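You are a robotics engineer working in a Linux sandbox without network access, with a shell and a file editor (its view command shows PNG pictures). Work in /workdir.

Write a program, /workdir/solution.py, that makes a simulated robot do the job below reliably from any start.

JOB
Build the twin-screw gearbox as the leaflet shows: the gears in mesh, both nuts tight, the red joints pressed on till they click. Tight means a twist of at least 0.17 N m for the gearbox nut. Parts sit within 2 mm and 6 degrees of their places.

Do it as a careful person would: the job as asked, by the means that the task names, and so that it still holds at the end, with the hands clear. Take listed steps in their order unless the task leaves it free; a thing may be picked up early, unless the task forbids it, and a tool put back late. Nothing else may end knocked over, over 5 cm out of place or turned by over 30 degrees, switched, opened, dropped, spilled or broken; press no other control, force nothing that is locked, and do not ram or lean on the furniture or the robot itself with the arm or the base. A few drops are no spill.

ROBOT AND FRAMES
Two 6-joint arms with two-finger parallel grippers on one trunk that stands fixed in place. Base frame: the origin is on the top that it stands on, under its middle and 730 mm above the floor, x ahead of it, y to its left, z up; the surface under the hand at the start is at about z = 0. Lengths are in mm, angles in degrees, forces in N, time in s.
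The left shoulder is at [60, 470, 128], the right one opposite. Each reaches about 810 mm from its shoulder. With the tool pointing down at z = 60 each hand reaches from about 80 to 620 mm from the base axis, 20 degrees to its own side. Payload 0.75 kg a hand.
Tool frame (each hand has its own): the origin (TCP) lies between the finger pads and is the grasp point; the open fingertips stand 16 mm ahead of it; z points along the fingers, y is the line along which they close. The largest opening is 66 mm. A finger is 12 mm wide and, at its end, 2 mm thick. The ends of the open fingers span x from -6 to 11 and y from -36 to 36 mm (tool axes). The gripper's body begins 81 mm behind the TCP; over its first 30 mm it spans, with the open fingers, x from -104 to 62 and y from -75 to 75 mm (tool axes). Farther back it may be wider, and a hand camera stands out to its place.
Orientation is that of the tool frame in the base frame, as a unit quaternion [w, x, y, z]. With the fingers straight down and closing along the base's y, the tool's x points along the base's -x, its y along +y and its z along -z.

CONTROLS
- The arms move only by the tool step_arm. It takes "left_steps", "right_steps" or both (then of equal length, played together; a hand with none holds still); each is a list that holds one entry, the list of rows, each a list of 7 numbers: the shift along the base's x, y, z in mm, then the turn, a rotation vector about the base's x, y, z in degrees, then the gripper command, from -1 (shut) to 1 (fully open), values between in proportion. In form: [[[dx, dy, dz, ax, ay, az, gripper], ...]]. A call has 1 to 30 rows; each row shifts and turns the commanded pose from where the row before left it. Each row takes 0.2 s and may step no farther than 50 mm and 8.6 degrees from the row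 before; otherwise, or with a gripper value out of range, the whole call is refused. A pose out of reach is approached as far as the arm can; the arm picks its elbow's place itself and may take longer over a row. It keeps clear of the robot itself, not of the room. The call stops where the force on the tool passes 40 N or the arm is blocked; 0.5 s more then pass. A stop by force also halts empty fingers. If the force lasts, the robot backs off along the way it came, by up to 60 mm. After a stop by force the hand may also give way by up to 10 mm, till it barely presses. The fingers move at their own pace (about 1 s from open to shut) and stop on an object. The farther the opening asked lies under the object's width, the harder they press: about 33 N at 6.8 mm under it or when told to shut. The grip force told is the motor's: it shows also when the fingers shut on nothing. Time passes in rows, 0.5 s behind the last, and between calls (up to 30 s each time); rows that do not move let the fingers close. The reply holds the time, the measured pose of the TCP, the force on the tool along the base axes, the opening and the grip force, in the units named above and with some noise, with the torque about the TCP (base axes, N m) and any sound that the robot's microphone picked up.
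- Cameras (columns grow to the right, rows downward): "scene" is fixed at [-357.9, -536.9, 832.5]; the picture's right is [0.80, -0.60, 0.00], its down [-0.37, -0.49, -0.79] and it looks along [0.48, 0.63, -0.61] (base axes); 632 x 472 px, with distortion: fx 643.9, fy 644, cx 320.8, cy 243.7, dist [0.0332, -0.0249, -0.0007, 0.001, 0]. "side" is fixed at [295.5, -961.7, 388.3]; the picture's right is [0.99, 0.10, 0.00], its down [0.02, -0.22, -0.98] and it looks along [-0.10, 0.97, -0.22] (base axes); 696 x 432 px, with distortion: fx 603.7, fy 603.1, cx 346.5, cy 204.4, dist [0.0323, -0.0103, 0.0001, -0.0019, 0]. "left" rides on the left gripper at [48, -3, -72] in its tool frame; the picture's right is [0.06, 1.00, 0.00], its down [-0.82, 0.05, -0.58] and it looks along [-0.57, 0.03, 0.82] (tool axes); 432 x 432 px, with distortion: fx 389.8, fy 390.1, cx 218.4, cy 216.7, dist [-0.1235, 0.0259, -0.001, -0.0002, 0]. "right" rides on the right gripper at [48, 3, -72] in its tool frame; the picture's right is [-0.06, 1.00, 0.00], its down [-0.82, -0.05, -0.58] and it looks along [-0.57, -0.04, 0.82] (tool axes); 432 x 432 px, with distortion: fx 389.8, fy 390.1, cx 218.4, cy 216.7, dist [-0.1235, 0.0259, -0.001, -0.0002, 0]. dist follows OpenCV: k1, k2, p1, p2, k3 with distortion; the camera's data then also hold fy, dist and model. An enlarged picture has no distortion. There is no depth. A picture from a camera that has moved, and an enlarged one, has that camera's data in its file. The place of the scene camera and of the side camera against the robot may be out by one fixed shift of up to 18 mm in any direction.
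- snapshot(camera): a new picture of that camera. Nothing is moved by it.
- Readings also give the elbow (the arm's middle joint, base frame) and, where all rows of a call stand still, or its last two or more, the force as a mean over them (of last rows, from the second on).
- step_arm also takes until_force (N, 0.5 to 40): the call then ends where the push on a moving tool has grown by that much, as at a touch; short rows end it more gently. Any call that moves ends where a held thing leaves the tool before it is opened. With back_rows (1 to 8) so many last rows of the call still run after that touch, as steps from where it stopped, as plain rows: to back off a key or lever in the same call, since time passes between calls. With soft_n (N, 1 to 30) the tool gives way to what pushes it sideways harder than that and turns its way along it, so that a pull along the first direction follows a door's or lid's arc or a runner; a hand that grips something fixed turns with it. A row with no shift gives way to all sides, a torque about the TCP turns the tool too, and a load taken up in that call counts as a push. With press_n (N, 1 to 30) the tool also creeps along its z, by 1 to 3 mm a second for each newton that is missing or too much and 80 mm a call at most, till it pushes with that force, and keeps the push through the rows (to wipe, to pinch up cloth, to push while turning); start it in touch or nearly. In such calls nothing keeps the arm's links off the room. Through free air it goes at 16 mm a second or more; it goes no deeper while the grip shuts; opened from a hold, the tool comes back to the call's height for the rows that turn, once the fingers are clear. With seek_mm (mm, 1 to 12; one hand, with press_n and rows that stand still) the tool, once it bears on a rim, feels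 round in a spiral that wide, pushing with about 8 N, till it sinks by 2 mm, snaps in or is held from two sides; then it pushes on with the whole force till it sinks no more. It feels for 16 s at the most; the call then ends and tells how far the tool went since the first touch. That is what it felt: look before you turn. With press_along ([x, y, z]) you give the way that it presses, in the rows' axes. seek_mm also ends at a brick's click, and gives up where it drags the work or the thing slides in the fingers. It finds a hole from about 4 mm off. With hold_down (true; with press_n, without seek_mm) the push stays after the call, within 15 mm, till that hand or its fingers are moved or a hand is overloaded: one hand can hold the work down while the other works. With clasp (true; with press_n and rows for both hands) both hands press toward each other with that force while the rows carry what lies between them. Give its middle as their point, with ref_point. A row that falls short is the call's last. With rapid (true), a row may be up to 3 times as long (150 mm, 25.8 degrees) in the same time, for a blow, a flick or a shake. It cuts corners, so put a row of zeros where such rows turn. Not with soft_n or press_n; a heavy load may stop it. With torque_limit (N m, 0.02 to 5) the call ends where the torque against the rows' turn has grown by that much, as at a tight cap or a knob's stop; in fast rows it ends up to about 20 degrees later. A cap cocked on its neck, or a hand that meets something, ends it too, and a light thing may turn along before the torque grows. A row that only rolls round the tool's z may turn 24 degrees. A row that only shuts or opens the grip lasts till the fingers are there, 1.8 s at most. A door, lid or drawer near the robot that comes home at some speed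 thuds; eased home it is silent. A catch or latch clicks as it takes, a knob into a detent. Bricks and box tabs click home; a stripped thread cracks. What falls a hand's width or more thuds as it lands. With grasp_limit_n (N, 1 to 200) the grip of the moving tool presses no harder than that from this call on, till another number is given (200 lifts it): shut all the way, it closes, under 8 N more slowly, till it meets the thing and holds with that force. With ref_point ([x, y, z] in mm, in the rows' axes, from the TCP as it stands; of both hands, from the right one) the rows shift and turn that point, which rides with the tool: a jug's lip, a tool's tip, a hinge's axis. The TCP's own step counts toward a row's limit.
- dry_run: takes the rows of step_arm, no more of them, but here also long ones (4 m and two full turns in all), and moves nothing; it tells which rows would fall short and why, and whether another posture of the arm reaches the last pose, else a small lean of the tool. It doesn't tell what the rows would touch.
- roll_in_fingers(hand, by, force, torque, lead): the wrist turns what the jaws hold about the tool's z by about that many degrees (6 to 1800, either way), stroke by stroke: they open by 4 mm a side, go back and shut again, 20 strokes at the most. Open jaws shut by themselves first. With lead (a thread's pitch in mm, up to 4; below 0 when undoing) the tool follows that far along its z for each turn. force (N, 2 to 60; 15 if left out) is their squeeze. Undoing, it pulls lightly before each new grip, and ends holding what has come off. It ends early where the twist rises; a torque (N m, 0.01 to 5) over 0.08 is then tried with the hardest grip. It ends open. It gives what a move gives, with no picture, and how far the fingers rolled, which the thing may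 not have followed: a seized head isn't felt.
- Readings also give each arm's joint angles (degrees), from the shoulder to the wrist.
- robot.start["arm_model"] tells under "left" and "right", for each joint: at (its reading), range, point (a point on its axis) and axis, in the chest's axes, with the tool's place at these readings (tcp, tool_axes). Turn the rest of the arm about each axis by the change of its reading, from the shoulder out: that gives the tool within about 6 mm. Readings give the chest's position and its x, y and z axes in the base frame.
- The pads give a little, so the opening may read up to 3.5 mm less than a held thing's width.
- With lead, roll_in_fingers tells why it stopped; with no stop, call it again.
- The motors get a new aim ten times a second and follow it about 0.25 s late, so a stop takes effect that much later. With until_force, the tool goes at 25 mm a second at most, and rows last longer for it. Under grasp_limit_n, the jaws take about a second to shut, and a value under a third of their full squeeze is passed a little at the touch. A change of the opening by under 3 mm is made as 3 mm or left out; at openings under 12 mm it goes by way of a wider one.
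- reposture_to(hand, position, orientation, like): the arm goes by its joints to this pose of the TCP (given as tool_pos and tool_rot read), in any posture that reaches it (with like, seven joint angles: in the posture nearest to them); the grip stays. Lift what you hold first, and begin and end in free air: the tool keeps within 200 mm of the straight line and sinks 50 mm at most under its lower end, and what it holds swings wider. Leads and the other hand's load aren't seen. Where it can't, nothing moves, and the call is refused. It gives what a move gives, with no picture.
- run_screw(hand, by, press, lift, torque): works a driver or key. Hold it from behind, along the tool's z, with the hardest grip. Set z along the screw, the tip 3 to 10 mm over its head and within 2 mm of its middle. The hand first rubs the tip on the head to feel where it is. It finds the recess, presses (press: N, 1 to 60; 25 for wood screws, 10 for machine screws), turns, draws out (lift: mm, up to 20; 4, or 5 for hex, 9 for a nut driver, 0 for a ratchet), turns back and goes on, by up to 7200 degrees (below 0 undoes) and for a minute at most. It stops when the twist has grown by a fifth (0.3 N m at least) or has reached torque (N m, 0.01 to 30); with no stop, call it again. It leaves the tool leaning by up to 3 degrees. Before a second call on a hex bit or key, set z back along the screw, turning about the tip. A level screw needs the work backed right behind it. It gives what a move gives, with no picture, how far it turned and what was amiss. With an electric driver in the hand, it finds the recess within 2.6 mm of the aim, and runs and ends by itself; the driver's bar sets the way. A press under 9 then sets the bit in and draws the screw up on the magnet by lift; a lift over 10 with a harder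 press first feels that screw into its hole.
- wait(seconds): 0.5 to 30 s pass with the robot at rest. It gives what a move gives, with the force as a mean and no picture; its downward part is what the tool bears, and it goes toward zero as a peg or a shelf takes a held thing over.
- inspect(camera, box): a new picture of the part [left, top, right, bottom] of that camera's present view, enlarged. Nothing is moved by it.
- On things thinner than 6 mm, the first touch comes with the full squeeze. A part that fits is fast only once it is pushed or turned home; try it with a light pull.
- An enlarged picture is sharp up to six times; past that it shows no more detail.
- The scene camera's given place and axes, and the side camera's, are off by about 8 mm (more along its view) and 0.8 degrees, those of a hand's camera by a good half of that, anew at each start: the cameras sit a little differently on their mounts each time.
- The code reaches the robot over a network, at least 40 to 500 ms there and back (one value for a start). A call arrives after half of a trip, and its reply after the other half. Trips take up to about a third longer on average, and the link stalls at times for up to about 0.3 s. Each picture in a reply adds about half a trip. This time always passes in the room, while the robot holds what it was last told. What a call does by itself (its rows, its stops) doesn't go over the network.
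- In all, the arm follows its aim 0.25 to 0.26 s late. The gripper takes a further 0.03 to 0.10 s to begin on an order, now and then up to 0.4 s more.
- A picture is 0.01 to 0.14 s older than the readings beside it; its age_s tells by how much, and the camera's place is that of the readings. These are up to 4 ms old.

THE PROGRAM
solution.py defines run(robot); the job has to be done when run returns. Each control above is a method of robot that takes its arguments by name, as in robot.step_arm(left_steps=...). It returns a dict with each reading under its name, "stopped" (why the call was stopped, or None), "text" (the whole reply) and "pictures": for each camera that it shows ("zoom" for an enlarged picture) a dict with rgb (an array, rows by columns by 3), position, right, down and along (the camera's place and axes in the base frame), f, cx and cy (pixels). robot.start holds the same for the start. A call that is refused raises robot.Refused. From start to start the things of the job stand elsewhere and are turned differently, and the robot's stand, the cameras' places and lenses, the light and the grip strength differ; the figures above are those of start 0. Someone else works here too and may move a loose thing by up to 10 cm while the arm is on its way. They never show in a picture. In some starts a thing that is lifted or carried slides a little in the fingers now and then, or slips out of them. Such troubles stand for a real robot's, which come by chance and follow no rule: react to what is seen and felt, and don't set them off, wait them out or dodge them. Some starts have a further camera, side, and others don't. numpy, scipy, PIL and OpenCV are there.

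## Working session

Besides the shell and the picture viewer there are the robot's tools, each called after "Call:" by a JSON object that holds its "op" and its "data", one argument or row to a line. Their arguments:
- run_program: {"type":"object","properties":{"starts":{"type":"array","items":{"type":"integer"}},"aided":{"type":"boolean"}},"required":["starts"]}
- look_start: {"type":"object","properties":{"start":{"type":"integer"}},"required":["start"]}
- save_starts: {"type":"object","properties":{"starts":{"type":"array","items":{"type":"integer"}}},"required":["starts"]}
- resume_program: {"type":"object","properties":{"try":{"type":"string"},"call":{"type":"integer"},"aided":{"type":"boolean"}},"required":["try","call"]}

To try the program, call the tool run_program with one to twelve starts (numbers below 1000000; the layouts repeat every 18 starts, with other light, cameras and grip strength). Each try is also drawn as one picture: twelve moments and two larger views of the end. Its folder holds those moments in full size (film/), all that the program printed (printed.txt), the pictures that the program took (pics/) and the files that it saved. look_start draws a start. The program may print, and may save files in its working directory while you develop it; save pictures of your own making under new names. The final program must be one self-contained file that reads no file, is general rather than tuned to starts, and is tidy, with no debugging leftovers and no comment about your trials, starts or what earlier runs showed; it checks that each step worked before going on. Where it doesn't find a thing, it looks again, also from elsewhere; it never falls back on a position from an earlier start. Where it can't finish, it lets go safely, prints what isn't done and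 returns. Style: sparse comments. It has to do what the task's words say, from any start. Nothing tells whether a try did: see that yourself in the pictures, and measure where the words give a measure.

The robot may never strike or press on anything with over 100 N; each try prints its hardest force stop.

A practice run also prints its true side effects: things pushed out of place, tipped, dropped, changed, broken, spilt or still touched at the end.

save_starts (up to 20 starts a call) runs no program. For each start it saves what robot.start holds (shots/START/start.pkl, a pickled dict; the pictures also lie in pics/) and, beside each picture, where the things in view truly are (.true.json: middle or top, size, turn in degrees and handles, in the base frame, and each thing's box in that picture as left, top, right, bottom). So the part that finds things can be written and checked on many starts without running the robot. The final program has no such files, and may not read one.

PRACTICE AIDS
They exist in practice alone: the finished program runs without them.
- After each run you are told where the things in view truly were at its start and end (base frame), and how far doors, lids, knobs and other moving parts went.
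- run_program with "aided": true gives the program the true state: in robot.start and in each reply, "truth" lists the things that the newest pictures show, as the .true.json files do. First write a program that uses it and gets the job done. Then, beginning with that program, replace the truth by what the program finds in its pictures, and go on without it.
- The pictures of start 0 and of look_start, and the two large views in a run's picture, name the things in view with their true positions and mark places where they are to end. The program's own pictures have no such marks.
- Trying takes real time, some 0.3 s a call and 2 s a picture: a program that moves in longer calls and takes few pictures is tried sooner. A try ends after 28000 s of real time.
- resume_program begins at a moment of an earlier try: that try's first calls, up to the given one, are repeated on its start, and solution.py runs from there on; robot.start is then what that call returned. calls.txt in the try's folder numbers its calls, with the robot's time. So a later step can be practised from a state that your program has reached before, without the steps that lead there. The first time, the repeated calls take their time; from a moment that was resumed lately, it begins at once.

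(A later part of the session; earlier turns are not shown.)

```bash
cd /workdir && ls && wc -l src/* && cat src/a_geometry.py src/b_vision.py src/c_shapes.py
```

```text
basecases.pkl
bases.pkl
body.pkl
ck.sh
dbg.py
dev.py
ed.py
exp1.py
exp2.py
exp3.py
exp4.py
exp5.py
exp6.py
exp7.py
exp8.py
explib.py
fing.pkl
fric.pkl
lint.py
logs.py
mk.sh
mont.py
old
pics
runs
shots
show_truth.py
solution.py
src
start0
survey_data.py
t_bar.py
t_base.py
t_blob.py
t_body.py
t_body2.py
t_body3.py
t_cal.py
t_dist.py
t_exam.py
t_f0.py
t_fake.py
t_fing.py
t_fric.py
t_j.py
t_map.py
t_moves.py
t_plan.py
t_play.py
t_play2.py
t_sag.py
t_shape.py
t_spot.py
t_stiff.py
t_text.py
t_x.py
v0.py
vs.pkl
vs2.pkl
  107 src/a_geometry.py
  239 src/b_vision.py
  103 src/c_shapes.py
  286 src/d_arm.py
  212 src/e_table.py
  136 src/f_plan.py
  195 src/g_look.py
  185 src/h_handle.py
  413 src/i_build.py
 1876 total
"""Builds the twin-screw gearbox in the order of its leaflet.

Poses are 4 x 4 matrices; twists are [x, y, z in mm, rotation vector in degrees].
"""
import itertools
from collections import namedtuple
from contextlib import suppress

import cv2
import numpy as np
from scipy.spatial import ConvexHull, cKDTree
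from scipy.spatial.transform import Rotation

RAD = np.pi / 180
X, Y, Z = np.eye(3)


class Failed(Exception):
    """A step did not work."""


# ---------------------------------------------------------------- geometry

def norm(v):
    return float(np.linalg.norm(v))


def unit(v):
    return np.asarray(v, float) / max(norm(v), 1e-12)


def wrap(angle, period=360):
    return (angle + period / 2) % period - period / 2


def angle_between(a, b):
    return np.arccos(np.clip(unit(a) @ unit(b), -1, 1)) / RAD


def pose(rotation=np.eye(3), position=(0, 0, 0)):
    T = np.eye(4)
    T[:3, :3], T[:3, 3] = rotation, position
    return T


def shift(*position):
    return pose(position=np.ravel(position))


def turn(axis, angle=1.0, about=(0, 0, 0)):
    R = cv2.Rodrigues(np.asarray(axis, float) * angle * RAD)[0]
    return pose(R, about - R @ about)


def inv(T):
    return pose(T[:3, :3].T, -T[:3, :3].T @ T[:3, 3])


def apply(T, points):
    return np.asarray(points, float) @ T[:3, :3].T + T[:3, 3]


def motion(twist, about):
    return shift(twist[:3]) @ turn(twist[3:], about=about)


def moved(T, twist):
    return motion(twist, T[:3, 3]) @ T


def difference(A, B):
    """The twist that takes B to A."""
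    return np.r_[A[:3, 3] - B[:3, 3], Rotation.from_matrix(A[:3, :3] @ B[:3, :3].T).as_rotvec() / RAD]


def transfer(offset):
    """Turns twists about one point into twists about a point at this offset from it."""
    M = np.eye(6)
    M[:3, 3:] = np.cross(np.eye(3), offset).T * RAD
    return M


def nearest_rotation(M):
    left, _, right = np.linalg.svd(M)
    return left @ right


def aligned(T, axis):
    """T with its z turned the shortest way onto axis."""
    normal = np.cross(T[:3, 2], axis)
    normal = unit(normal) if norm(normal) > 1e-9 else T[:3, 0]
    return turn(normal, angle_between(T[:3, 2], axis), T[:3, 3]) @ T


def heading(v):
    return np.arctan2(v[1], v[0]) / RAD


def spread(mm, degrees, frame=np.eye(4)):
    """Standard deviations along and about the axes of a frame, as columns of twists."""
    sd = np.r_[np.broadcast_to(mm, 3), np.broadcast_to(degrees, 3)]
    return (np.kron(np.eye(2), frame[:3, :3]) * sd)[:, sd > 0]


DOWN = turn(Y, 180)


# ---------------------------------------------------------------- fitting shapes to pictures

def hull(corners):
    return np.unique(ConvexHull(corners).equations.round(6), axis=0)


def box_corners(low, high):
    return np.array(list(itertools.product(*zip(low, high))), float)


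class Shape:
    """Visible edges (lines, rings, rod outlines) and the solids (rods, drums, blocks) that hide them.

    A ring is (x, y, z, radius, depth under the face); rods and drums are (x, y, z0, z1, radius).
    """

    def __init__(self, lines=(), rings=(), rods=(), drums=(), blocks=()):
        self.lines = np.array(lines, float).reshape(-1, 2, 3)
        self.rings, self.rods = list(rings), list(rods)
        self.drums = list(rods) + list(drums)
        self.blocks = [hull(corners) for corners in blocks]

    def edges(self, eye, scale):
        """Points on the edges, their tangents and their depths under a face; scale is px per mm at 1 mm."""
        lines = list(self.lines)
        for x, y, z0, z1, r in self.rods:
            facing = np.arctan2(eye[1] - y, eye[0] - x)
            half = np.arccos(min(1, r / max(np.hypot(eye[0] - x, eye[1] - y), 1e-6)))
            for a in (facing - half, facing + half):
                lines.append(np.array([[x + r * np.cos(a), y + r * np.sin(a), z] for z in (z0, z1)]))
        a, b = np.array(lines).reshape(-1, 2, 3).transpose(1, 0, 2)
        ray = (a + b) / 2 - eye
        counts = (np.linalg.norm(np.cross(b - a, ray), axis=1) * scale / (ray * ray).sum(1)).clip(1, 250).astype(int)
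        line = np.repeat(np.arange(len(a)), counts)
        share = (np.arange(len(line)) - (np.cumsum(counts) - counts)[line] + 0.5) / counts[line]
        span = (b - a)[line]
        out = [np.c_[a[line] + share[:, None] * span, span / np.linalg.norm(span, axis=1, keepdims=True), 0 * share]]
        for x, y, z, r, depth in self.rings:
            n = int(np.clip(2 * np.pi * r * scale / norm(eye - (x, y, z)), 8, 200))
            a = np.arange(n) * 2 * np.pi / n
            out.append(np.c_[x + r * np.cos(a), y + r * np.sin(a), z + 0 * a, -np.sin(a), np.cos(a), 0 * a, depth + 0 * a])
        out = np.vstack(out)
        return out[:, :3], out[:, 3:6], out[:, 6]

    def hides(self, points, eye, margin):
        """Which points lie behind the solids, these grown by margin."""
        d = eye - points + 1e-7
        hidden = np.zeros(len(points), bool)
        for x, y, z0, z1, r in self.drums:
            p = points[:, :2] - (x, y)
            a, b = (d[:, :2] ** 2).sum(1), (p * d[:, :2]).sum(1)
            disc = b * b - a * ((p * p).sum(1) - (r + margin) ** 2)
            root = np.sqrt(np.maximum(disc, 0))
            ends = (np.array([[z0 - margin], [z1 + margin]]) - points[:, 2]) / d[:, 2]
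            enter, leave = np.maximum((-b - root) / a, ends.min(0)), np.minimum((-b + root) / a, ends.max(0))
            hidden |= (enter < leave) & (leave > 0) & (enter < 1)
        for planes in self.blocks:
            rate = d @ planes[:, :3].T + 1e-12
            t = (margin - planes[:, 3] - points @ planes[:, :3].T) / rate
            hidden |= np.where(rate < 0, t, 0).max(1).clip(0) < np.where(rate > 0, t, 1).min(1).clip(None, 1)
        return hidden

    def distance(self, points):
        """How far the points lie outside the solids."""
        out = [(points @ planes[:, :3].T + planes[:, 3]).max(1) for planes in self.blocks]
        for x, y, z0, z1, r in self.drums:
            gaps = np.c_[np.hypot(*(points[:, :2] - (x, y)).T) - r, abs(points[:, 2] - (z0 + z1) / 2) - (z1 - z0) / 2]
            out.append(np.hypot(*gaps.clip(0).T) + gaps.max(1).clip(None, 0))
        return np.min(out, 0)


Body = namedtuple('Body', 'shape pose')
Fit = namedtuple('Fit', 'motion score count information')


class View:
    """An undistorted picture with its camera's pose and its oriented edge points."""

    def __init__(self, picture, camera, fingers=()):
        self.rgb, self.camera, self.fingers = picture['rgb'], camera, list(fingers)
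        self.f, self.centre = picture['f'], np.array([picture['cx'], picture['cy']])
        self.size = np.array(self.rgb.shape[1::-1])
        self.find_edges()

    def find_edges(self):
        image = cv2.GaussianBlur(self.rgb.astype(np.float32), (0, 0), 0.9)
        image += 0.6 * (cv2.GaussianBlur(image, (0, 0), 0.7) - cv2.GaussianBlur(image.mean(2), (0, 0), 0.7)[..., None])
        gx, gy = cv2.Scharr(image, -1, 1, 0) / 32, cv2.Scharr(image, -1, 0, 1) / 32
        a, b = (gx * gx - gy * gy).sum(2), 2 * (gx * gy).sum(2)
        strength, angle = np.sqrt(np.hypot(a, b)), np.arctan2(b, a) / 2
        floor = max(1.6, 2.8 * np.percentile(strength, 35))
        grid = np.mgrid[:self.size[1], :self.size[0]][::-1].astype(np.float32)
        step = np.array([np.cos(angle), np.sin(angle)])
        before, after = (cv2.remap(strength, *(grid + s * step), cv2.INTER_LINEAR) for s in (-1, 1))
        peak = (strength > floor) & (strength >= before) & (strength > after)
        peak[:2], peak[-2:], peak[:, :2], peak[:, -2:] = False, False, False, False
        offset = 0.5 * (before - after)[peak] / (before - 2 * strength + after)[peak]
        self.points = (grid[:, peak] + offset * step[:, peak]).T
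        self.normals = step[:, peak].T
        self.weights = strength[peak] ** 2 / (strength[peak] ** 2 + (1.5 * floor) ** 2)
        self.trees, self.maps = {}, {}

    def project(self, points):
        q = (points - self.camera[:3, 3]) @ self.camera[:3, :3]
        return q[..., :2] / np.maximum(q[..., 2:], 1) * self.f + self.centre

    def rays(self, pixels):
        q = (np.asarray(pixels) - self.centre) / self.f
        return np.concatenate([q, np.ones_like(q[..., :1])], -1) @ self.camera[:3, :3].T

    def on_plane(self, pixels, height):
        d, eye = self.rays(pixels), self.camera[:3, 3]
        return eye + d * (height - eye[2]) / np.minimum(d[..., 2:], -1e-3)

    def inside(self, pixels, border=3):
        return ((pixels > border) & (pixels < self.size - 1 - border)).all(-1)

    def hidden(self, points, bodies, margin=-0.15):
        out = np.zeros(len(points), bool)
        for shape, T in bodies:
            out |= shape.hides(apply(inv(T), points), apply(inv(T), self.camera[:3, 3]), margin)
        return out

    def outline(self, bodies, others=(), border=3):
        """The bodies' edge points that this picture should show, with their tangents."""
        out = []
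        for shape, T in bodies:
            points, tangents, depth = shape.edges(apply(inv(T), self.camera[:3, 3]), self.f / 4)
            out.append(np.c_[apply(T, points), tangents @ T[:3, :3].T, apply(T, points + np.outer(depth, Z))])
        out = np.vstack(out)
        out = out[self.inside(self.project(out[:, :3]), border)]
        out = out[~self.hidden(out[:, 6:], [*bodies, *others]) & ~self.hidden(out[:, :3], self.fingers, 0.4)]
        out = out[np.linspace(0, len(out) - 1, min(len(out), 700)).astype(int)]
        return out[:, :3], out[:, 3:6]

    def linearise(self, points, tangents, about):
        """Pixels, edge normals, and the pixels' rates for a twist about a point."""
        R = self.camera[:3, :3]
        q = (points - self.camera[:3, 3]) @ R
        depth = np.maximum(q[:, 2:], 1)
        rate = (R.T[:2] - (q[:, :2] / depth)[..., None] * R[:, 2]) * (self.f / depth)[..., None]
        along = np.einsum('nij,nj->ni', rate, tangents)
        normals = along[:, ::-1] * (-1, 1) / (np.linalg.norm(along, axis=1, keepdims=True) + 1e-9)
        rate = np.concatenate([rate, np.cross((points - about)[:, None], rate) * RAD], 2)
        return q[:, :2] / depth * self.f + self.centre, normals, rate

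    def match(self, pixels, normals, sigma):
        """For each model point: how far off the like-turned edges near it lie, and how well they support it."""
        def key(p, n):
            return np.c_[p, (2 + 2 * sigma) * np.c_[n[:, 0] ** 2 - n[:, 1] ** 2, 2 * n[:, 0] * n[:, 1]]]
        if len(self.points) < 10:
            return np.zeros(len(pixels)), np.zeros(len(pixels))
        if sigma not in self.trees:
            self.trees[sigma] = cKDTree(key(self.points, self.normals))
        distance, near = self.trees[sigma].query(key(pixels, normals), 4, distance_upper_bound=3 * sigma + 2)
        near = near % len(self.points)
        offset = ((self.points[near] - pixels[:, None]) * normals[:, None]).sum(2)
        weight = self.weights[near] * np.exp(-0.5 * ((offset / sigma) ** 2 + (distance / (1.5 * sigma + 1.5)) ** 2))
        return (weight * offset).sum(1) / (weight.sum(1) + 1e-9), weight.max(1)

    def edge_maps(self, cell):
        """One blurred map of the edges for each of eight directions."""
        if cell not in self.maps:
            maps = np.zeros((8, *(self.size[::-1] / cell + 2).astype(int)), np.float32)
            u, v = np.rint(self.points / cell).astype(int).T
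            turned = np.floor(np.arctan2(self.normals[:, 1], self.normals[:, 0]) / np.pi * 8).astype(int)
            for side in (0, 1):
                np.maximum.at(maps, ((turned + side) % 8, v, u), self.weights)
            maps = np.array([cv2.GaussianBlur(cv2.dilate(m, np.ones((2, 2))), (0, 0), 1.2) for m in maps])
            self.maps[cell] = maps - maps.mean(0)
        return self.maps[cell]

    def best_shifts(self, pixels, normals, covariance, blur, count):
        """The shifts in the picture at which most model points come to lie on like-turned edges."""
        cell = blur / 1.5
        reach = np.minimum(3.2 * np.sqrt(np.diag(covariance)) / cell + 1, 90).astype(int)
        maps = np.pad(self.edge_maps(cell), ((0, 0), (2 * reach[1],) * 2, (2 * reach[0],) * 2))
        score = np.zeros(2 * reach[::-1] + 1, np.float32)
        turned = np.rint(np.arctan2(normals[:, 1], normals[:, 0]) / np.pi * 8).astype(int) % 8
        for (u, v), k in zip(np.rint(pixels / cell + 0.5).astype(int) + reach, turned):
            patch = maps[k, max(v, 0):v + score.shape[0], max(u, 0):u + score.shape[1]]
            if patch.shape == score.shape:
                score += patch
        shifts = (np.mgrid[:score.shape[0], :score.shape[1]][::-1].transpose(1, 2, 0) - reach) * cell
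        score *= np.exp(-0.02 * (shifts @ np.linalg.inv(covariance) * shifts).sum(2))
        peaks = score >= cv2.dilate(score, np.ones((5, 5)))
        return shifts[peaks][np.argsort(-score[peaks])[:count]]


def fit(views, bodies, modes, others=(), about=None, tries=8):
    """The rigid motion, within the spread `modes`, that lays the bodies' edges on those in the pictures."""
    about = bodies[0].pose[:3, 3] if about is None else about
    random, k = np.random.default_rng(0), modes.shape[1]

    def carry(M, points, tangents):
        return apply(M, points), tangents @ M[:3, :3].T

    def outlines(a, border=3):
        M = motion(modes @ a, about)
        return [carry(inv(M), *v.outline([Body(s, M @ T) for s, T in bodies], others, border)) for v in views]

    def descend(a, samples, sigmas):
        for sigma in sigmas:
            M, centre = motion(modes @ a, about), about + (modes @ a)[:3]
            H, g, support = np.zeros((6, 6)), np.zeros(6), []
            for view, sample in zip(views, samples):
                pixels, normals, rate = view.linearise(*carry(M, *sample), centre)
                offset, weight = view.match(pixels, normals, sigma)
                J = np.einsum('ni,nij->nj', normals, rate)
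                H += (J.T * weight) @ J / (4 * sigma ** 2)
                g += (J.T * weight) @ offset / (4 * sigma ** 2)
                support.append(weight)
            step = np.linalg.solve(modes.T @ H @ modes + np.eye(k), modes.T @ g - a)
            a = a + step * (1.4 if sigma > 1 else 1)
        return a, np.concatenate(support), H

    samples = outlines(np.zeros(k), -60)
    lead, sample = max(zip(views, samples), key=lambda pair: len(pair[1][0]))
    if len(sample[0]) < 8:
        return Fit(np.eye(4), 0.0, 0, np.zeros((6, 6)))
    rate = lead.linearise(*sample, about)[2]
    mean = rate.mean(0) @ modes
    covariance = mean @ mean.T + np.eye(2)
    gain = mean.T @ np.linalg.inv(covariance)
    free = np.eye(k) - gain @ mean
    _, warps, ways = np.linalg.svd(((rate @ modes - mean) @ free).reshape(-1, k) / np.sqrt(len(rate)), full_matrices=False)
    blur = float(np.clip(np.round(norm(warps) * 0.4), 2, 5))
    starts = [np.zeros(k)]
    for n, share in enumerate([0, *np.linspace(-2.8, 2.8, tries if warps[0] > 1 else 0)]):
        a = free @ ways.T @ np.r_[share, random.normal(size=k - 1) * 0.7 * (n > 0)]
        shifted, normals, _ = lead.linearise(*carry(motion(modes @ a, about), *sample), about)
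        starts += [a + gain @ offset for offset in lead.best_shifts(shifted, normals, covariance, blur, 1 if n else 3)]
    schedule = [blur] * 3 + [s for s in (4.0, 3.0, 3.0, 2.0, 2.0) if s < blur] + [1.4, 1.4, 1.0, 1.0]
    a = max((descend(a, samples, schedule) for a in starts), key=lambda f: f[1].sum() - f[0] @ f[0])[0]
    for sigmas in ([1.4, 1.0, 1.0], [0.7] * 3):
        a, support, H = descend(a, outlines(a), sigmas)
    return Fit(motion(modes @ a, about), float(support.mean()) if len(support) else 0.0, len(support), H)


# ---------------------------------------------------------------- the shapes of things

TIP, PAD = 16.0, 4.0    # the fingertips' z and their middle's x in the tool frame
PLATE, HOLES, PINS, STUDS = 74.0, 42.0, 10.5, 84.0


def finger_section(side, back):
    return [(x, side * y, TIP - back) for x in (PAD + 5.05 + 0.204 * back, PAD - 5.05 - 0.32 * back)
            for y in (0.078 * back, 1.5 + 0.42 * back)]


def finger_shape(side):
    tip, root = finger_section(side, 0), finger_section(side, 70)
    return Shape(lines=[(tip[0], tip[2]), (tip[0], tip[1]), *zip(tip[:3], root)], blocks=[tip + root])


def rectangle(x, y, z, corner):
    return [((s * x, corner - y, z), (s * x, y - corner, z)) for s in (-1, 1)] + \
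           [((corner - x, s * y, z), (x - corner, s * y, z)) for s in (-1, 1)]


def base_shape():
    rings, rods = [], []
    blocks = [box_corners((-26, -98, PLATE - 6), (26, 98, PLATE)), box_corners((-40, -108, 0), (40, 108, 8))]
    for s in (-1, 1):
        rings += [(0, s * HOLES, PLATE, 6.5, 0), (0, s * PINS, 81.4, 5.5, 0), (0, s * PINS, 99, 2.2, 0),
                  (0, s * STUDS, 122.2, 1.9, 0), (0, s * STUDS, PLATE, 2.8, 0)]
        rods += [(0, s * PINS, PLATE, 81.4, 5.5), (0, s * PINS, 81.4, 98.3, 2.85), (0, s * STUDS, PLATE, 121.4, 2.8)]
        blocks.append(box_corners((-22, s * 78, 8), (22, s * 95, PLATE - 6)))
    return Shape(rectangle(26, 98, PLATE, 4) + rectangle(40, 108, 8, 4), rings, rods, [(0, 0, 20, PLATE - 6, 16)], blocks)


def teeth(count, z, flank):
    """The outline of a gear's face; a flank is a list of (radius, half thickness) from root to tip."""
    tooth = [(r, -t, z) for r, t in flank] + [(r, t, z) for r, t in flank[::-1]]
    lines = [line for line in itertools.pairwise(tooth) if norm(np.subtract(*line)) > 0.1]
    return [apply(turn(Z, 360 * k / count), line) for k in range(count) for line in lines]


def turned(rods, rings, drums=(), lines=()):
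    """A round part from its rods and drums (z0, z1, radius) and its rings (z, radius, depth under the face)."""
    return Shape(lines, *([(0, 0, *item) for item in items] for items in (rings, rods, drums)))


def bar_shape():
    holes = [(s * x, 0, 8, r, 0) for s in (-1, 1) for x, r in ((HOLES, 6.25), (STUDS, 3.6))]
    return Shape(rectangle(97, 13, 7.8, 5) + rectangle(97, 13, 0.2, 5), holes, blocks=[box_corners((-97, -13, 0.2), (97, 13, 7.8))])


def lying(height, lean=90):
    return shift(0, 0, height) @ turn(Y, lean)


class Kind:
    """A kind of part. Its frame lies in its lower end as built in, with z up.

    tint and area tell it from others; rests are the ways it can lie on the table, the likeliest first;
    the fingers hold it at z = grip, where it is `width` wide; its looks repeat after `period` degrees.
    """

    def __init__(self, name, shape, size, tint, area, rests, grip, width, period=0, two_way=False):
        self.name, self.shape, self.tint, self.area = name, shape, np.array(tint), area
        self.grip, self.width, self.period, self.two_way = grip, width, period, two_way
        self.radius, self.height = size
        self.toothless = Shape((), shape.rings, shape.rods, shape.drums) if 0 < period < 90 else shape
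        self.middle, self.extent = np.array([0, 0, self.height / 2]), max(self.radius, self.height / 2)
        self.rests = [shift(*-apply(rest, self.middle)[:2], 0) @ rest for rest in rests]
        rims = [(r * np.cos(a), r * np.sin(a), z) for _, _, z0, z1, r in shape.drums for z in (z0, z1) for a in np.arange(8) * 45 * RAD]
        self.corners = np.array(rims or [(x, y, z) for x in np.linspace(-97, 97, 9) for y in (-13, 13) for z in (0, 8)])


FINGERS = {side: finger_shape(side) for side in (-1, 1)}
BASE = base_shape()
UPRIGHT = np.eye(4)
BUSH = Kind(
    'bush', turned([(0.6, 7.3, 5.97), (7.3, 14.7, 8.5)], [(0.6, 5.97, 0), (7.3, 8.5, 0), (14.7, 8.5, 0), (15, 4, 0), (14.2, 3.2, 0.8),
                                                         (0, 4, 0), (0.8, 3.2, -0.8)]),
    (8.5, 15), (0.46, -0.34, -0.3), 350, [UPRIGHT, lying(15, 180), lying(8.5)], 12, 17)
LARGE_GEAR = Kind(
    'large gear', turned([(1, 14, 3), (24, 31.4, 7), (32, 63, 3)], [(1, 3, 0), (24, 7, 0), (31.4, 7, 0), (32, 6.4, 0), (63, 3, 0), (64, 2, 0)],
                         [(14, 24, 20.8)], teeth(28, 24, [(19.05, 1.35), (20.85, 0.91), (22.3, 0.3)]) + teeth(28, 14, [(21, 0.9), (22.3, 0.3)])),
    (22.3, 64), (0.19, 0.07, 0.25), 1700, [UPRIGHT, lying(1.6, 36), lying(44, 121)], 46, 6, 360 / 28)
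SMALL_GEAR = Kind(
    'small gear', turned([], [(11, 3.96, 0), (10.2, 3.16, 0.8), (11, 8.65, 0), (0, 3.96, 0)], [(0, 11, 10.5)],
                         teeth(14, 11, [(8.65, 1), (10.5, 0.86), (11.88, 0.28)]) + teeth(14, 0, [(10.7, 0.86), (11.88, 0.28)])),
    (11.9, 11), (0.23, -0.21, -0.1), 490, [UPRIGHT, lying(11.7)], 6.5, 23.3, 360 / 14, True)
SLEEVE = Kind(
    'sleeve', turned([(0.2, 27.7, 7.47)], [(0, 7.47, 0), (27.7, 7.47, 0), (28.1, 4.15, 0), (27.2, 3.33, 0.9), (0, 4.15, 0)]),
    (7.5, 28), (0.09, 0.10, -1.24), 340, [UPRIGHT, lying(7.5)], 18, 15, 0, True)
BAR = Kind('bar', bar_shape(), (97, 8), (-0.25, 0.66, -0.4), 5000, [shift(0, 0, 13), UPRIGHT], 4, 26, 180, True)
NUT = Kind(
    'nut', turned([(0, 4, 7)], [(0, 7, 0), (13, 3.3, 0), (0, 3.3, 0)], [(4, 13, 12.1)],
                  [line for z in (4, 13) for line in teeth(30, z, [(12.03, 1.26), (12.6, 0)])]),
    (12.5, 13), (0.15, 0.15, 0.2), 560, [UPRIGHT, lying(13, 180), lying(12.4)], 8, 25, 12)
JOINT = Kind(
    'joint', turned([(0.3, 14.5, 7.5), (16, 19, 4.3), (20.5, 29, 7.5)],
                    [(0, 4, 0), (0.8, 3.16, -0.8), (0.3, 7.5, 0), (12, 7.5, 0), (16, 6, 0), (19, 6, 0), (29, 7.5, 0), (30, 6.5, 0)],
                    [(14.5, 16, 6), (19, 20.5, 6), (29, 30, 6.5)]),
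    (7.5, 30), (0.96, 0.02, -0.75), 650, [lying(7.5), UPRIGHT, lying(30, 180)], 24.5, 15)
KINDS, GEARS = [BUSH, LARGE_GEAR, SMALL_GEAR, SLEEVE, BAR, NUT, JOINT], [LARGE_GEAR, SMALL_GEAR]
OTHER_TINTS = np.array([(0.33, -0.17, 0.05), (0.37, -0.05, -1.05)])    # wood, brown plugs
```

```bash
cd /workdir && cat src/d_arm.py src/e_table.py
```

```text
# ---------------------------------------------------------------- arms

JOINTS = [0, 1, 3, 4, 5, 6]
POSTURES = np.array([[-170, 170], [-42, 66], [14, 160], [-100, 100], [12, 121], [-168, 168]])
ERROR_SPREAD = np.array([30, 30, 12, .3, .3, 2] + [1, 1, 1.5, 3, 3, 3] + [.01, .7, .7, 1.5, 1.5, .01] + [1, 1, 1.5, .4, .4, .4])
SLACK = np.diag([.5, .5, .5, .15, .15, .15]) ** 2
# in free air a joint's command = its reading + its sag + a play that lies within the friction's dead band
SAG, ELBOW_SAG = np.array([0, .42, .55, 1, .5, 0]), 0.6
DEAD_BAND = np.array([.13, .6, .3, .1, .11, .12])


class Linkage:
    """An arm's kinematics as its motors read them."""

    def __init__(self, model, chest):
        self.rest = np.array(model['at'])[JOINTS]
        self.axes = np.array([unit(model['axis'][j]) for j in JOINTS])
        self.points = np.array(model['point'])[JOINTS] + chest
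        self.tool = pose(nearest_rotation(np.array(model['tool_axes']).T), np.array(model['tcp']) + chest)

    def chain(self, q):
        """The tool's pose, and each joint's axis and a point on it."""
        T, axes, points = np.eye(4), np.empty((6, 3)), np.empty((6, 3))
        for j in range(6):
            axes[j], points[j] = T[:3, :3] @ self.axes[j], T[:3, :3] @ self.points[j] + T[:3, 3]
            T = T @ turn(self.axes[j], q[j] - self.rest[j], self.points[j])
        return T @ self.tool, axes, points


def joint_twists(T, axes, points):
    return np.c_[np.cross(axes, T[:3, 3] - points) * RAD, axes].T


def solve_joints(chain, target, q):
    """Joint angles near q that give the target pose, or None."""
    scale = np.r_[1, 1, 1, 3, 3, 3]
    for _ in range(20):
        T, axes, points = chain(q)
        error = difference(target, T) * scale
        if norm(error) < 0.02:
            return q
        J = joint_twists(T, axes, points) * scale[:, None]
        step = np.linalg.solve(J.T @ J + 0.003 * np.eye(6), J.T @ error)
        q = q + step / max(1, abs(step).max() / 25)
    return None


def opening_command(width):
    return float(np.clip(width / 33 - 1, -1, 1))


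def camera_pose(picture):
    return pose(nearest_rotation(np.c_[picture['right'], picture['down'], picture['along']]), picture['position'])


class Arm:
    """One arm: where it truly is, and how to move it in spite of its joints' friction."""

    def __init__(self, robot, name):
        self.robot, self.name = robot, name
        self.linkage = Linkage(robot.start['arm_model'][name], np.array(robot.start['chest position']))
        self.sense = np.sign(self.linkage.axes[5] @ self.linkage.tool[:3, 2])
        self.errors, self.covariance, self.sightings = np.zeros(24), np.diag(ERROR_SPREAD ** 2), []
        self.heard = ''
        self.read(robot.start)
        self.given_mount = inv(self.linkage.chain(self.q)[0]) @ camera_pose(robot.start['pictures'][name])
        self.mount = self.given_mount
        self.lens = robot.start['pictures'][name]
        self.command, self.grip, self.load = self.bearing(self.q), 1.0, None

    def call(self, control, **arguments):
        try:
            return getattr(self.robot, control)(**arguments)
        except self.robot.Refused as refusal:
            raise Failed(f'{control} was refused: {refusal}') from None

    def read(self, reply):
        w, x, y, z = reply[self.name + '_tool_rot']
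        told = pose(Rotation.from_quat([x, y, z, w]).as_matrix(), reply[self.name + '_tool_pos'])
        self.update_joints(told, np.array(reply[self.name + '_joint angles'])[JOINTS])
        self.width, self.force = reply[self.name + '_gripper_width'], np.array(reply[self.name + '_contact_force'])
        self.reply, self.heard = reply, self.heard + str(reply.get('heard', ''))

    def update_joints(self, told, near):
        q = solve_joints(self.linkage.chain, told, near)
        self.q = near if q is None else q

    # ---- calibration

    def levers(self, q):
        T, axes, points = self.linkage.chain(q)
        return np.cross(axes, apply(T, (0, 0, -100)) - points)[:, 2] / 300

    def chain(self, q):
        """Like Linkage.chain, with the errors of the stand, the joints' zeros, their sag and the flange."""
        stand, zeros, sag, flange = self.errors.reshape(4, 6)
        T, axes, points = self.linkage.chain(q + zeros + sag * self.levers(q))
        S = motion(stand, self.linkage.points[0])
        return S @ T @ motion(flange, np.zeros(3)), axes @ S[:3, :3].T, apply(S, points)

    def sensitivity(self, q):
        T, axes, points = self.chain(q)
        J = joint_twists(T, axes, points)
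        return T, np.hstack([transfer(T[:3, 3] - points[0]), J, J * self.levers(q), np.kron(np.eye(2), T[:3, :3])])

    def doubt(self, about):
        """The spread of the hand's true pose, as twists about a point."""
        T, J = self.sensitivity(self.q)
        return transfer(about - T[:3, 3]) @ np.linalg.cholesky(J @ self.covariance @ J.T + 2 * SLACK)

    def learn(self, seen, about):
        """Takes in a fit of something fixed, which shows where the hand truly is."""
        tool = inv(seen.motion) @ self.tool
        away = transfer(tool[:3, 3] - about)
        noise = away @ np.linalg.inv(seen.information + 1e-4 * np.eye(6)) @ away.T
        self.sightings.append((self.q, tool, np.linalg.inv(4 * noise + SLACK)))
        for rounds in range(4):
            H, g = np.diag(ERROR_SPREAD ** -2), -self.errors * ERROR_SPREAD ** -2
            for q, tool, W in self.sightings:
                T, J = self.sensitivity(q)
                miss = difference(tool, T)
                W = W / (1 + (rounds > 1) * (miss @ W @ miss) / 25)
                H, g = H + J.T @ W @ J, g + J.T @ W @ miss
            self.covariance = np.linalg.inv(H)
            self.errors = self.errors + self.covariance @ g

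    def anchor(self):
        """Lays the world's frame so that this arm stands where it is said to; returns the change of frame."""
        stand = motion(self.errors[:6], self.linkage.points[0])
        change = inv(motion(self.errors[:6] * (1, 1, 0, 0, 0, 1), self.linkage.points[0]))
        self.errors[:6] = difference(change @ stand @ shift(self.linkage.points[0]), shift(self.linkage.points[0]))
        self.sightings = [(q, change @ tool, weight) for q, tool, weight in self.sightings]
        return change

    @property
    def tool(self):
        return self.chain(self.q)[0]

    @property
    def roll(self):
        """The last joint's angle, counted in the sense in which it turns a nut on."""
        return self.sense * self.q[5]

    @property
    def shoulder(self):
        return self.chain(self.q)[2][1]

    # ---- looking

    def fingers(self, tool, width):
        return [Body(shape, tool @ shift(0, side * width / 2, 0)) for side, shape in FINGERS.items()]

    def view(self, picture, q, width):
        tool = self.chain(q)[0]
        return View(picture, tool @ self.mount, self.fingers(tool, width))

    def picture(self, points=None, least=72):
        """A new picture of the hand's camera, enlarged on the points if there are any."""
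        size = np.array(self.lens['rgb'].shape[1::-1])
        low, side = np.zeros(2), size.min()
        if points is not None:
            ahead = apply(inv(self.tool @ self.mount), points)
            pixels = ahead[:, :2] / np.maximum(ahead[:, 2:], 1) * self.lens['f'] + (self.lens['cx'], self.lens['cy'])
            pixels = pixels.clip(0, size)
            side = np.clip(np.ptp(pixels, axis=0).max(), least, side)
            low = ((pixels.min(0) + pixels.max(0) - side) / 2).clip(0, size - side)
        box = [int(v) for v in (*low, *(low + side))]
        picture = self.call('inspect', camera=self.name, box=box)['pictures']['zoom']
        self.update_joints(camera_pose(picture) @ inv(self.given_mount), self.q)
        return picture

    def look(self, points=None, least=72):
        picture = self.picture(points, least)
        return self.view(picture, self.q, self.width)

    def find_mount(self):
        """Finds from the open fingers in its picture how the camera sits on the hand."""
        view = View(self.picture(), self.given_mount)
        seen = fit([view], self.fingers(np.eye(4), self.width), spread(5, 0.4), about=np.zeros(3), tries=30)
        if seen.score > 0.65:
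            self.mount = inv(seen.motion) @ self.given_mount
        return seen.score > 0.65

    # ---- moving

    def joints_for(self, T, near=None):
        """The joint angles for a true tool pose, or None where it is out of reach."""
        if near is None:
            wrist = apply(T, (0, 0, -200)) - self.shoulder
            if not 150 < norm(wrist) < 602:
                return None
            near = np.array([0.0, 15, 80, 0, 85, 0])
            start, axes, points = self.chain(near)
            swing = wrap(heading(wrist) - heading(start[:3, 3] - points[0]))
            near[0] = swing * np.sign(axes[0, 2])
            near[5] = wrap(heading(aligned(T, -Z)[:3, 0]) - heading(start[:3, 0]) - swing) * np.sign(axes[5, 2])
        q = solve_joints(self.chain, T, near)
        if q is None:
            return None
        q = wrap(q)
        return q if ((q > POSTURES[:, 0]) & (q < POSTURES[:, 1])).all() else None

    def bearing(self, q):
        """The command that would hold the joints at q if they had no friction."""
        _, axes, points = self.linkage.chain(q)
        return q + SAG * self.levers(q) + np.eye(6)[1] * ELBOW_SAG * np.cross(axes[1], points[2] - points[1])[2] / 300

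    def step(self, rows, **options):
        self.read(self.call('step_arm', **{self.name + '_steps': [[[*map(float, row), self.grip] for row in rows]]}, **options))
        if self.reply['stopped'] or 'press_n' in options:
            self.command = self.q
        elif 'out of reach' in self.reply['text']:
            self.command = self.bearing(self.q)
            return 'out of reach'
        return self.reply['stopped']

    def send(self, commands, stride=36, **options):
        """Runs the commanded pose through a list of joint angles; returns why it stopped, if it did."""
        rows = []
        for a, b in zip([self.command, *commands], commands):
            for count in itertools.count(int(abs(b - a).max() / 7) + 1):
                poses = [self.linkage.chain(q)[0] for q in np.linspace(a, b, count + 1)]
                steps = [difference(B, A) for A, B in zip(poses, poses[1:])]
                if all(norm(step[:3]) < stride and norm(step[3:]) < 8 for step in steps):
                    break
            rows += steps
        rows += [np.zeros(6)] * 3
        self.command = commands[-1]
        for first in range(0, len(rows), 30):
            stopped = self.step(rows[first:first + 30], **options)
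            if stopped:
                return stopped
        return None

    def commands_for(self, waypoints):
        """Commands that lead the joints through the waypoints, taking up the play at each reversal."""
        commands, at = [], self.q
        play = (self.command - self.bearing(at)).clip(-DEAD_BAND, DEAD_BAND)
        for q in waypoints:
            taken_up = np.where(abs(q - at) > 0.04, np.sign(q - at) * DEAD_BAND, play)
            if abs(taken_up - play).max() > 0.3 and abs(q - at).max() > 0.8:
                commands.append(self.bearing(at) + taken_up)
            commands.append(self.bearing(q) + taken_up)
            play, at = taken_up, q
        return commands, play

    def follow(self, waypoints):
        """Moves through free air."""
        commands, play = self.commands_for(waypoints)
        stopped = self.send(commands)
        if stopped:
            raise Failed(f'the {self.name} arm was stopped: {stopped}')
        self.command = self.bearing(self.q) + play

    def push_to(self, T):
        """Moves slowly on a straight line where something may be in the way."""
        return self.send(self.commands_for(self.line_to(T, 3))[0])

    def relax(self):
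        self.send([self.bearing(self.q)])

    def line_to(self, T, spacing=20):
        """Waypoints on the straight line to T."""
        start, waypoints = self.tool, [self.q]
        way = difference(T, start)
        count = int(max(norm(way[:3]) / spacing, norm(way[3:]) / 10)) + 1
        for share in np.arange(1, count + 1) / count:
            waypoints.append(solve_joints(self.chain, moved(start, way * share), waypoints[-1]))
            if waypoints[-1] is None:
                raise Failed(f'the {self.name} arm does not reach')
        return waypoints[1:]

    def move_to(self, T, within=None, tries=4):
        """Goes straight to T, again and again till it is within (sideways, up) of it; returns whether it is."""
        for _ in range(tries):
            self.follow(self.line_to(T))
            miss = difference(T, self.tool)
            if within is None or (norm(miss[:2]) < within[0] and abs(miss[2]) < within[1]):
                return True
        return False

    def set_opening(self, width):
        self.grip = opening_command(width)
        self.step([np.zeros(6)])


# ---------------------------------------------------------------- the table and what lies on it

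def colours(rgb):
    """Each pixel's redness, blueness and brightness against the green table's, as logarithms."""
    r, g, b = np.log(cv2.GaussianBlur(rgb.astype(np.float32), (0, 0), 0.8) + 8).transpose(2, 0, 1)
    features = np.dstack([r - g, b - g, g])
    green = (2 * g - r - b > 0.14) & (g > np.log(45))
    if green.mean() < 0.03:
        return None
    return features - np.median(features[green], axis=0)


def table_mask(tint):
    return (np.hypot(tint[..., 0], tint[..., 1]) < 0.11) & (abs(tint[..., 2] + 0.1) < 0.6)


def finger_mask(view):
    mask = np.zeros(view.size[::-1], np.uint8)
    for side, (_, T) in zip(FINGERS, view.fingers):
        corners = view.project(apply(T, finger_section(side, 0) + finger_section(side, 55)))
        cv2.fillConvexPoly(mask, cv2.convexHull(corners.clip(-5000, 5000).astype(np.int32)), 1)
    return cv2.dilate(mask, np.ones((7, 7))) > 0


CELL = 5.0
GRID = np.stack(np.meshgrid(np.arange(-250, 850, CELL), np.arange(-650, 950, CELL), indexing='ij'), -1)
STAND = Shape(drums=[(60, 470, -50, 92, 106), (60, -470, -50, 92, 106), (0, 0, -50, 62, 54)])    # the robot's own feet
UNDER_STAND = STAND.distance(np.pad(GRID.reshape(-1, 2), ((0, 0), (0, 1)))).reshape(GRID.shape[:2]) < 15


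def from_above(view, image, height=0):
    """The image's values at the grid's cells; nan where it does not show them."""
    points = np.dstack([GRID, np.full(GRID.shape[:2], height)])
    pixels = view.project(points).astype(np.float32)
    image = np.where(finger_mask(view), np.nan, image).astype(np.float32)
    out = cv2.remap(image, pixels, None, cv2.INTER_NEAREST, borderValue=np.nan)
    return np.where(np.linalg.norm(points - view.camera[:3, 3], axis=2) < 800, out, np.nan)


def distance_inside(mask):
    return cv2.distanceTransform(mask.astype(np.uint8), cv2.DIST_L2, 5) * CELL


def find_base(view):
    """The fit of the gearbox's base in a picture of the table, and the pose it was fitted from; or None."""
    tint = colours(view.rgb)
    if tint is None:
        return None
    covered = from_above(view, table_mask(tint), 45) == 0
    depth = cv2.GaussianBlur(distance_inside(covered), (0, 0), 2)
    found = []
    for i, j in zip(*np.nonzero((depth >= cv2.dilate(depth, np.ones((9, 9)))) & (depth > 20) & (depth < 85))):
        near = GRID[(depth > 0.6 * depth[i, j]) & (np.linalg.norm(GRID - GRID[i, j], axis=2) < 110)]
        along = np.linalg.eigh(np.cov(near.T))[1][:, 1]
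        guess = shift(*near.mean(0), 0) @ turn(Z, wrap(heading(along) - 90, 180))
        seen = fit([view], [Body(BASE, guess)], spread((22, 22, 18), (3, 3, 7)), about=apply(guess, (0, 0, 45)), tries=24)
        if seen.count > 90:
            found.append((seen, guess))
    best = max(found, key=lambda f: f[0].score, default=None)
    return best if best and best[0].score > 0.5 else None


def disc(radius):
    return cv2.getStructuringElement(cv2.MORPH_ELLIPSE, (2 * int(radius) + 1,) * 2)


def spot_parts(view, tint):
    """(merit, kind, place) for each patch that has a part's colour and size and lies on the table."""
    table, free = table_mask(tint), ~finger_mask(view)
    free[:3], free[-3:], free[:, :3], free[:, -3:] = False, False, False, False
    tints, scale = np.r_[[kind.tint for kind in KINDS], OTHER_TINTS], np.array([1, 1, 0.2], np.float32)
    nearest = np.argmin([(((tint - t) * scale) ** 2).sum(2) for t in tints], 0)
    nearest[nearest == KINDS.index(NUT)] = KINDS.index(LARGE_GEAR)
    spots = []
    for mask in [~table] + [~table & (nearest == k) for k in range(len(KINDS))]:
        mask = cv2.morphologyEx(cv2.morphologyEx(np.uint8(mask & free), cv2.MORPH_OPEN, disc(1)), cv2.MORPH_CLOSE, disc(2))
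        count, labels, stats, centres = cv2.connectedComponentsWithStats(mask)
        for label in range(1, count):
            eye, (left, top, wide, high, area) = view.camera[:3, 3], stats[label]
            mm = norm(view.on_plane(centres[label], 12) - eye) / view.f
            if not 130 < area * mm ** 2 < 11000 or mm * view.f > 650:
                continue
            window = np.s_[max(top - 25, 0):top + high + 25, max(left - 25, 0):left + wide + 25]
            blob = np.uint8(labels[window] == label)
            around = cv2.dilate(blob, disc(3 + 7 / mm)) > cv2.dilate(blob, disc(1 + 3 / mm))
            whole = free[window][cv2.dilate(blob, disc(2)) > 0].all()
            misses = np.linalg.norm((np.median(tint[window][blob > 0], 0) - tints) * scale, axis=1)
            misses[:len(KINDS)] += [0.12 * np.log(area * mm ** 2 / kind.area) ** 2 * (kind is not BAR) for kind in KINDS]
            bare = (table & free)[window][around].mean()
            if misses.argmin() < len(KINDS) and misses.min() < 0.25:
                kind = KINDS[misses.argmin()]
                if 0.33 < area * mm ** 2 / kind.area < 2.6 and (bare > 0.25 if kind is BAR else bare > 0.45 and whole):
                    place = view.on_plane(centres[label], min(0.7 * kind.height, 22) + 12 * (kind is BAR))
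                    spots.append((bare * (1 - 3 * misses.min()) * (1 if whole else 0.3), kind, place * (1, 1, 0)))
    kept = []
    for spot in sorted(spots, key=lambda spot: -spot[0]):
        if all(norm(spot[2] - other[2]) > (100 if spot[1] is other[1] is BAR else min(other[1].extent, 20) + 8) for other in kept):
            kept.append(spot)
    return kept


class Part:
    """A loose part: its pose on the table, or while it is carried its hold, the pose in the tool frame."""

    def __init__(self, kind, place, merit):
        self.kind, self.merit, self.hold, self.troubles, self.examined = kind, merit, None, 0, False
        self.pose = shift(place) @ kind.rests[0]

    @property
    def place(self):
        return apply(self.pose, self.kind.middle) * (1, 1, 0)

    @property
    def body(self):
        return Body(self.kind.shape, self.pose)


def footprint(points, margin):
    mask = np.zeros(GRID.shape[:2], np.uint8)
    cv2.fillConvexPoly(mask, cv2.convexHull(np.int32(np.rint((points[:, :2] - GRID[0, 0]) / CELL))[:, ::-1].copy()), 1)
    return distance_inside(mask == 0) <= margin


def cells(points):
    return tuple(np.rint((points[..., :2] - GRID[0, 0]) / CELL).clip(0, np.array(GRID.shape[:2]) - 1).astype(int).T)


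class Scene:
    """What is known of the table: the base with the parts built in, the loose parts, and where it is bare."""

    def __init__(self):
        self.base, self.mounted, self.parts, self.pending = None, [], [], []
        self.bare, self.gaps = np.zeros(GRID.shape[:2], bool), {}
        self.walls = np.array([[-190, -600], [640, 555.0]])    # corners of the space known to be free of walls

    def assembly(self, base=None):
        base = self.base if base is None else base
        return [] if base is None else [Body(BASE, base)] + [Body(kind.toothless, base @ T) for kind, T in self.mounted]

    def take_in(self, view):
        tint = colours(view.rgb)
        if tint is None:
            return
        bare = from_above(view, cv2.erode(np.uint8(table_mask(tint)), disc(1))) == 1
        bare = cv2.morphologyEx(np.uint8(bare), cv2.MORPH_OPEN, disc(1)) > 0
        self.bare |= bare
        self.gaps = {}
        wide = distance_inside(self.bare) > 25
        if wide.any():
            self.walls[1, 1] = max(self.walls[1, 1], GRID[wide][:, 1].max() + 10)
        unmatched = list(self.parts)
        for merit, kind, place in spot_parts(view, tint):
            if (abs(apply(inv(self.base), place)[:2]) < (36, 104)).all() or norm(place) < 70:
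                continue
            twins = [part for part in unmatched if part.kind is kind and norm(part.place - place) < kind.extent + 18]
            if twins:
                part = min(twins, key=lambda part: norm(part.place - place))
                unmatched.remove(part)
                if merit > 0.6 * part.merit:
                    part.pose = shift(place - part.place) @ part.pose
                part.merit = max(part.merit, merit)
            else:
                self.parts.append(Part(kind, place, merit))
        gone = distance_inside(bare)
        self.parts = [part for part in self.parts if part not in unmatched or gone[cells(part.place)] < 12]

    def confirm(self, part, T):
        """Notes a part's exact pose, and forgets what else was thought to be there."""
        part.pose, part.merit, part.examined, self.gaps = T, 1.0, True, {}
        self.parts = [part] + [other for other in self.parts if other is not part and (
            other.examined or part.kind.shape.distance(apply(inv(T), [other.place + 8 * Z]))[0] > 14)]

    def take_away(self, part):
        self.parts.remove(part)
        if part.kind is not BAR:
            self.bare |= footprint(apply(part.pose, part.kind.corners), 6)
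        self.gaps = {}

    def put(self, part):
        self.parts.append(part)
        self.gaps = {}

    def gap_maps(self, spare):
        """For each cell how far it is to what covers the table: to anything, to wide things and to very wide ones.

        Wide things may stand tall; the very wide ones are the leaflets, which lean back.
        """
        if spare not in self.gaps:
            free = self.bare | UNDER_STAND | footprint(apply(self.base, box_corners((-40, -108, 0), (40, 108, 0))), 15)
            if spare:
                free |= footprint(apply(spare.pose, spare.kind.corners), 20 + 0.2 * spare.kind.height)
            depth = distance_inside(~free)
            leaning = distance_inside(depth < 80) - np.maximum(depth, 80)
            upright = distance_inside((depth < 42) | (leaning < -20)) - 42
            self.gaps[spare] = distance_inside(free) - CELL / 2, upright, leaning
        return self.gaps[spare]

    def distance(self, points, spare=None):
        """How far the points are from everything but the table and the spare part."""
        gap = np.minimum(points[:, :2] - self.walls[0], self.walls[1] - points[:, :2]).min(1)
        loose = [part for part in self.parts if part is not spare and part.merit > 0.5 and (part.examined or part.kind is not BAR)]
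        for shape, T in self.assembly() + self.pending + [part.body for part in loose]:
            near = np.linalg.norm(points - T[:3, 3], axis=1) < (230 if shape in (BASE, BAR.shape) else 140)
            if near.any():
                gap[near] = np.minimum(gap[near], shape.distance(apply(inv(T), points[near])))
        if self.bare.any():
            cell, z = cells(points), points[:, 2]
            for distances, slope, height in zip(self.gap_maps(spare), (0, 0, 0.55), (22, 115, 270)):
                gap = np.minimum(gap, np.maximum((distances[cell] + slope * z) / np.hypot(1, slope), z - height))
        return gap
```

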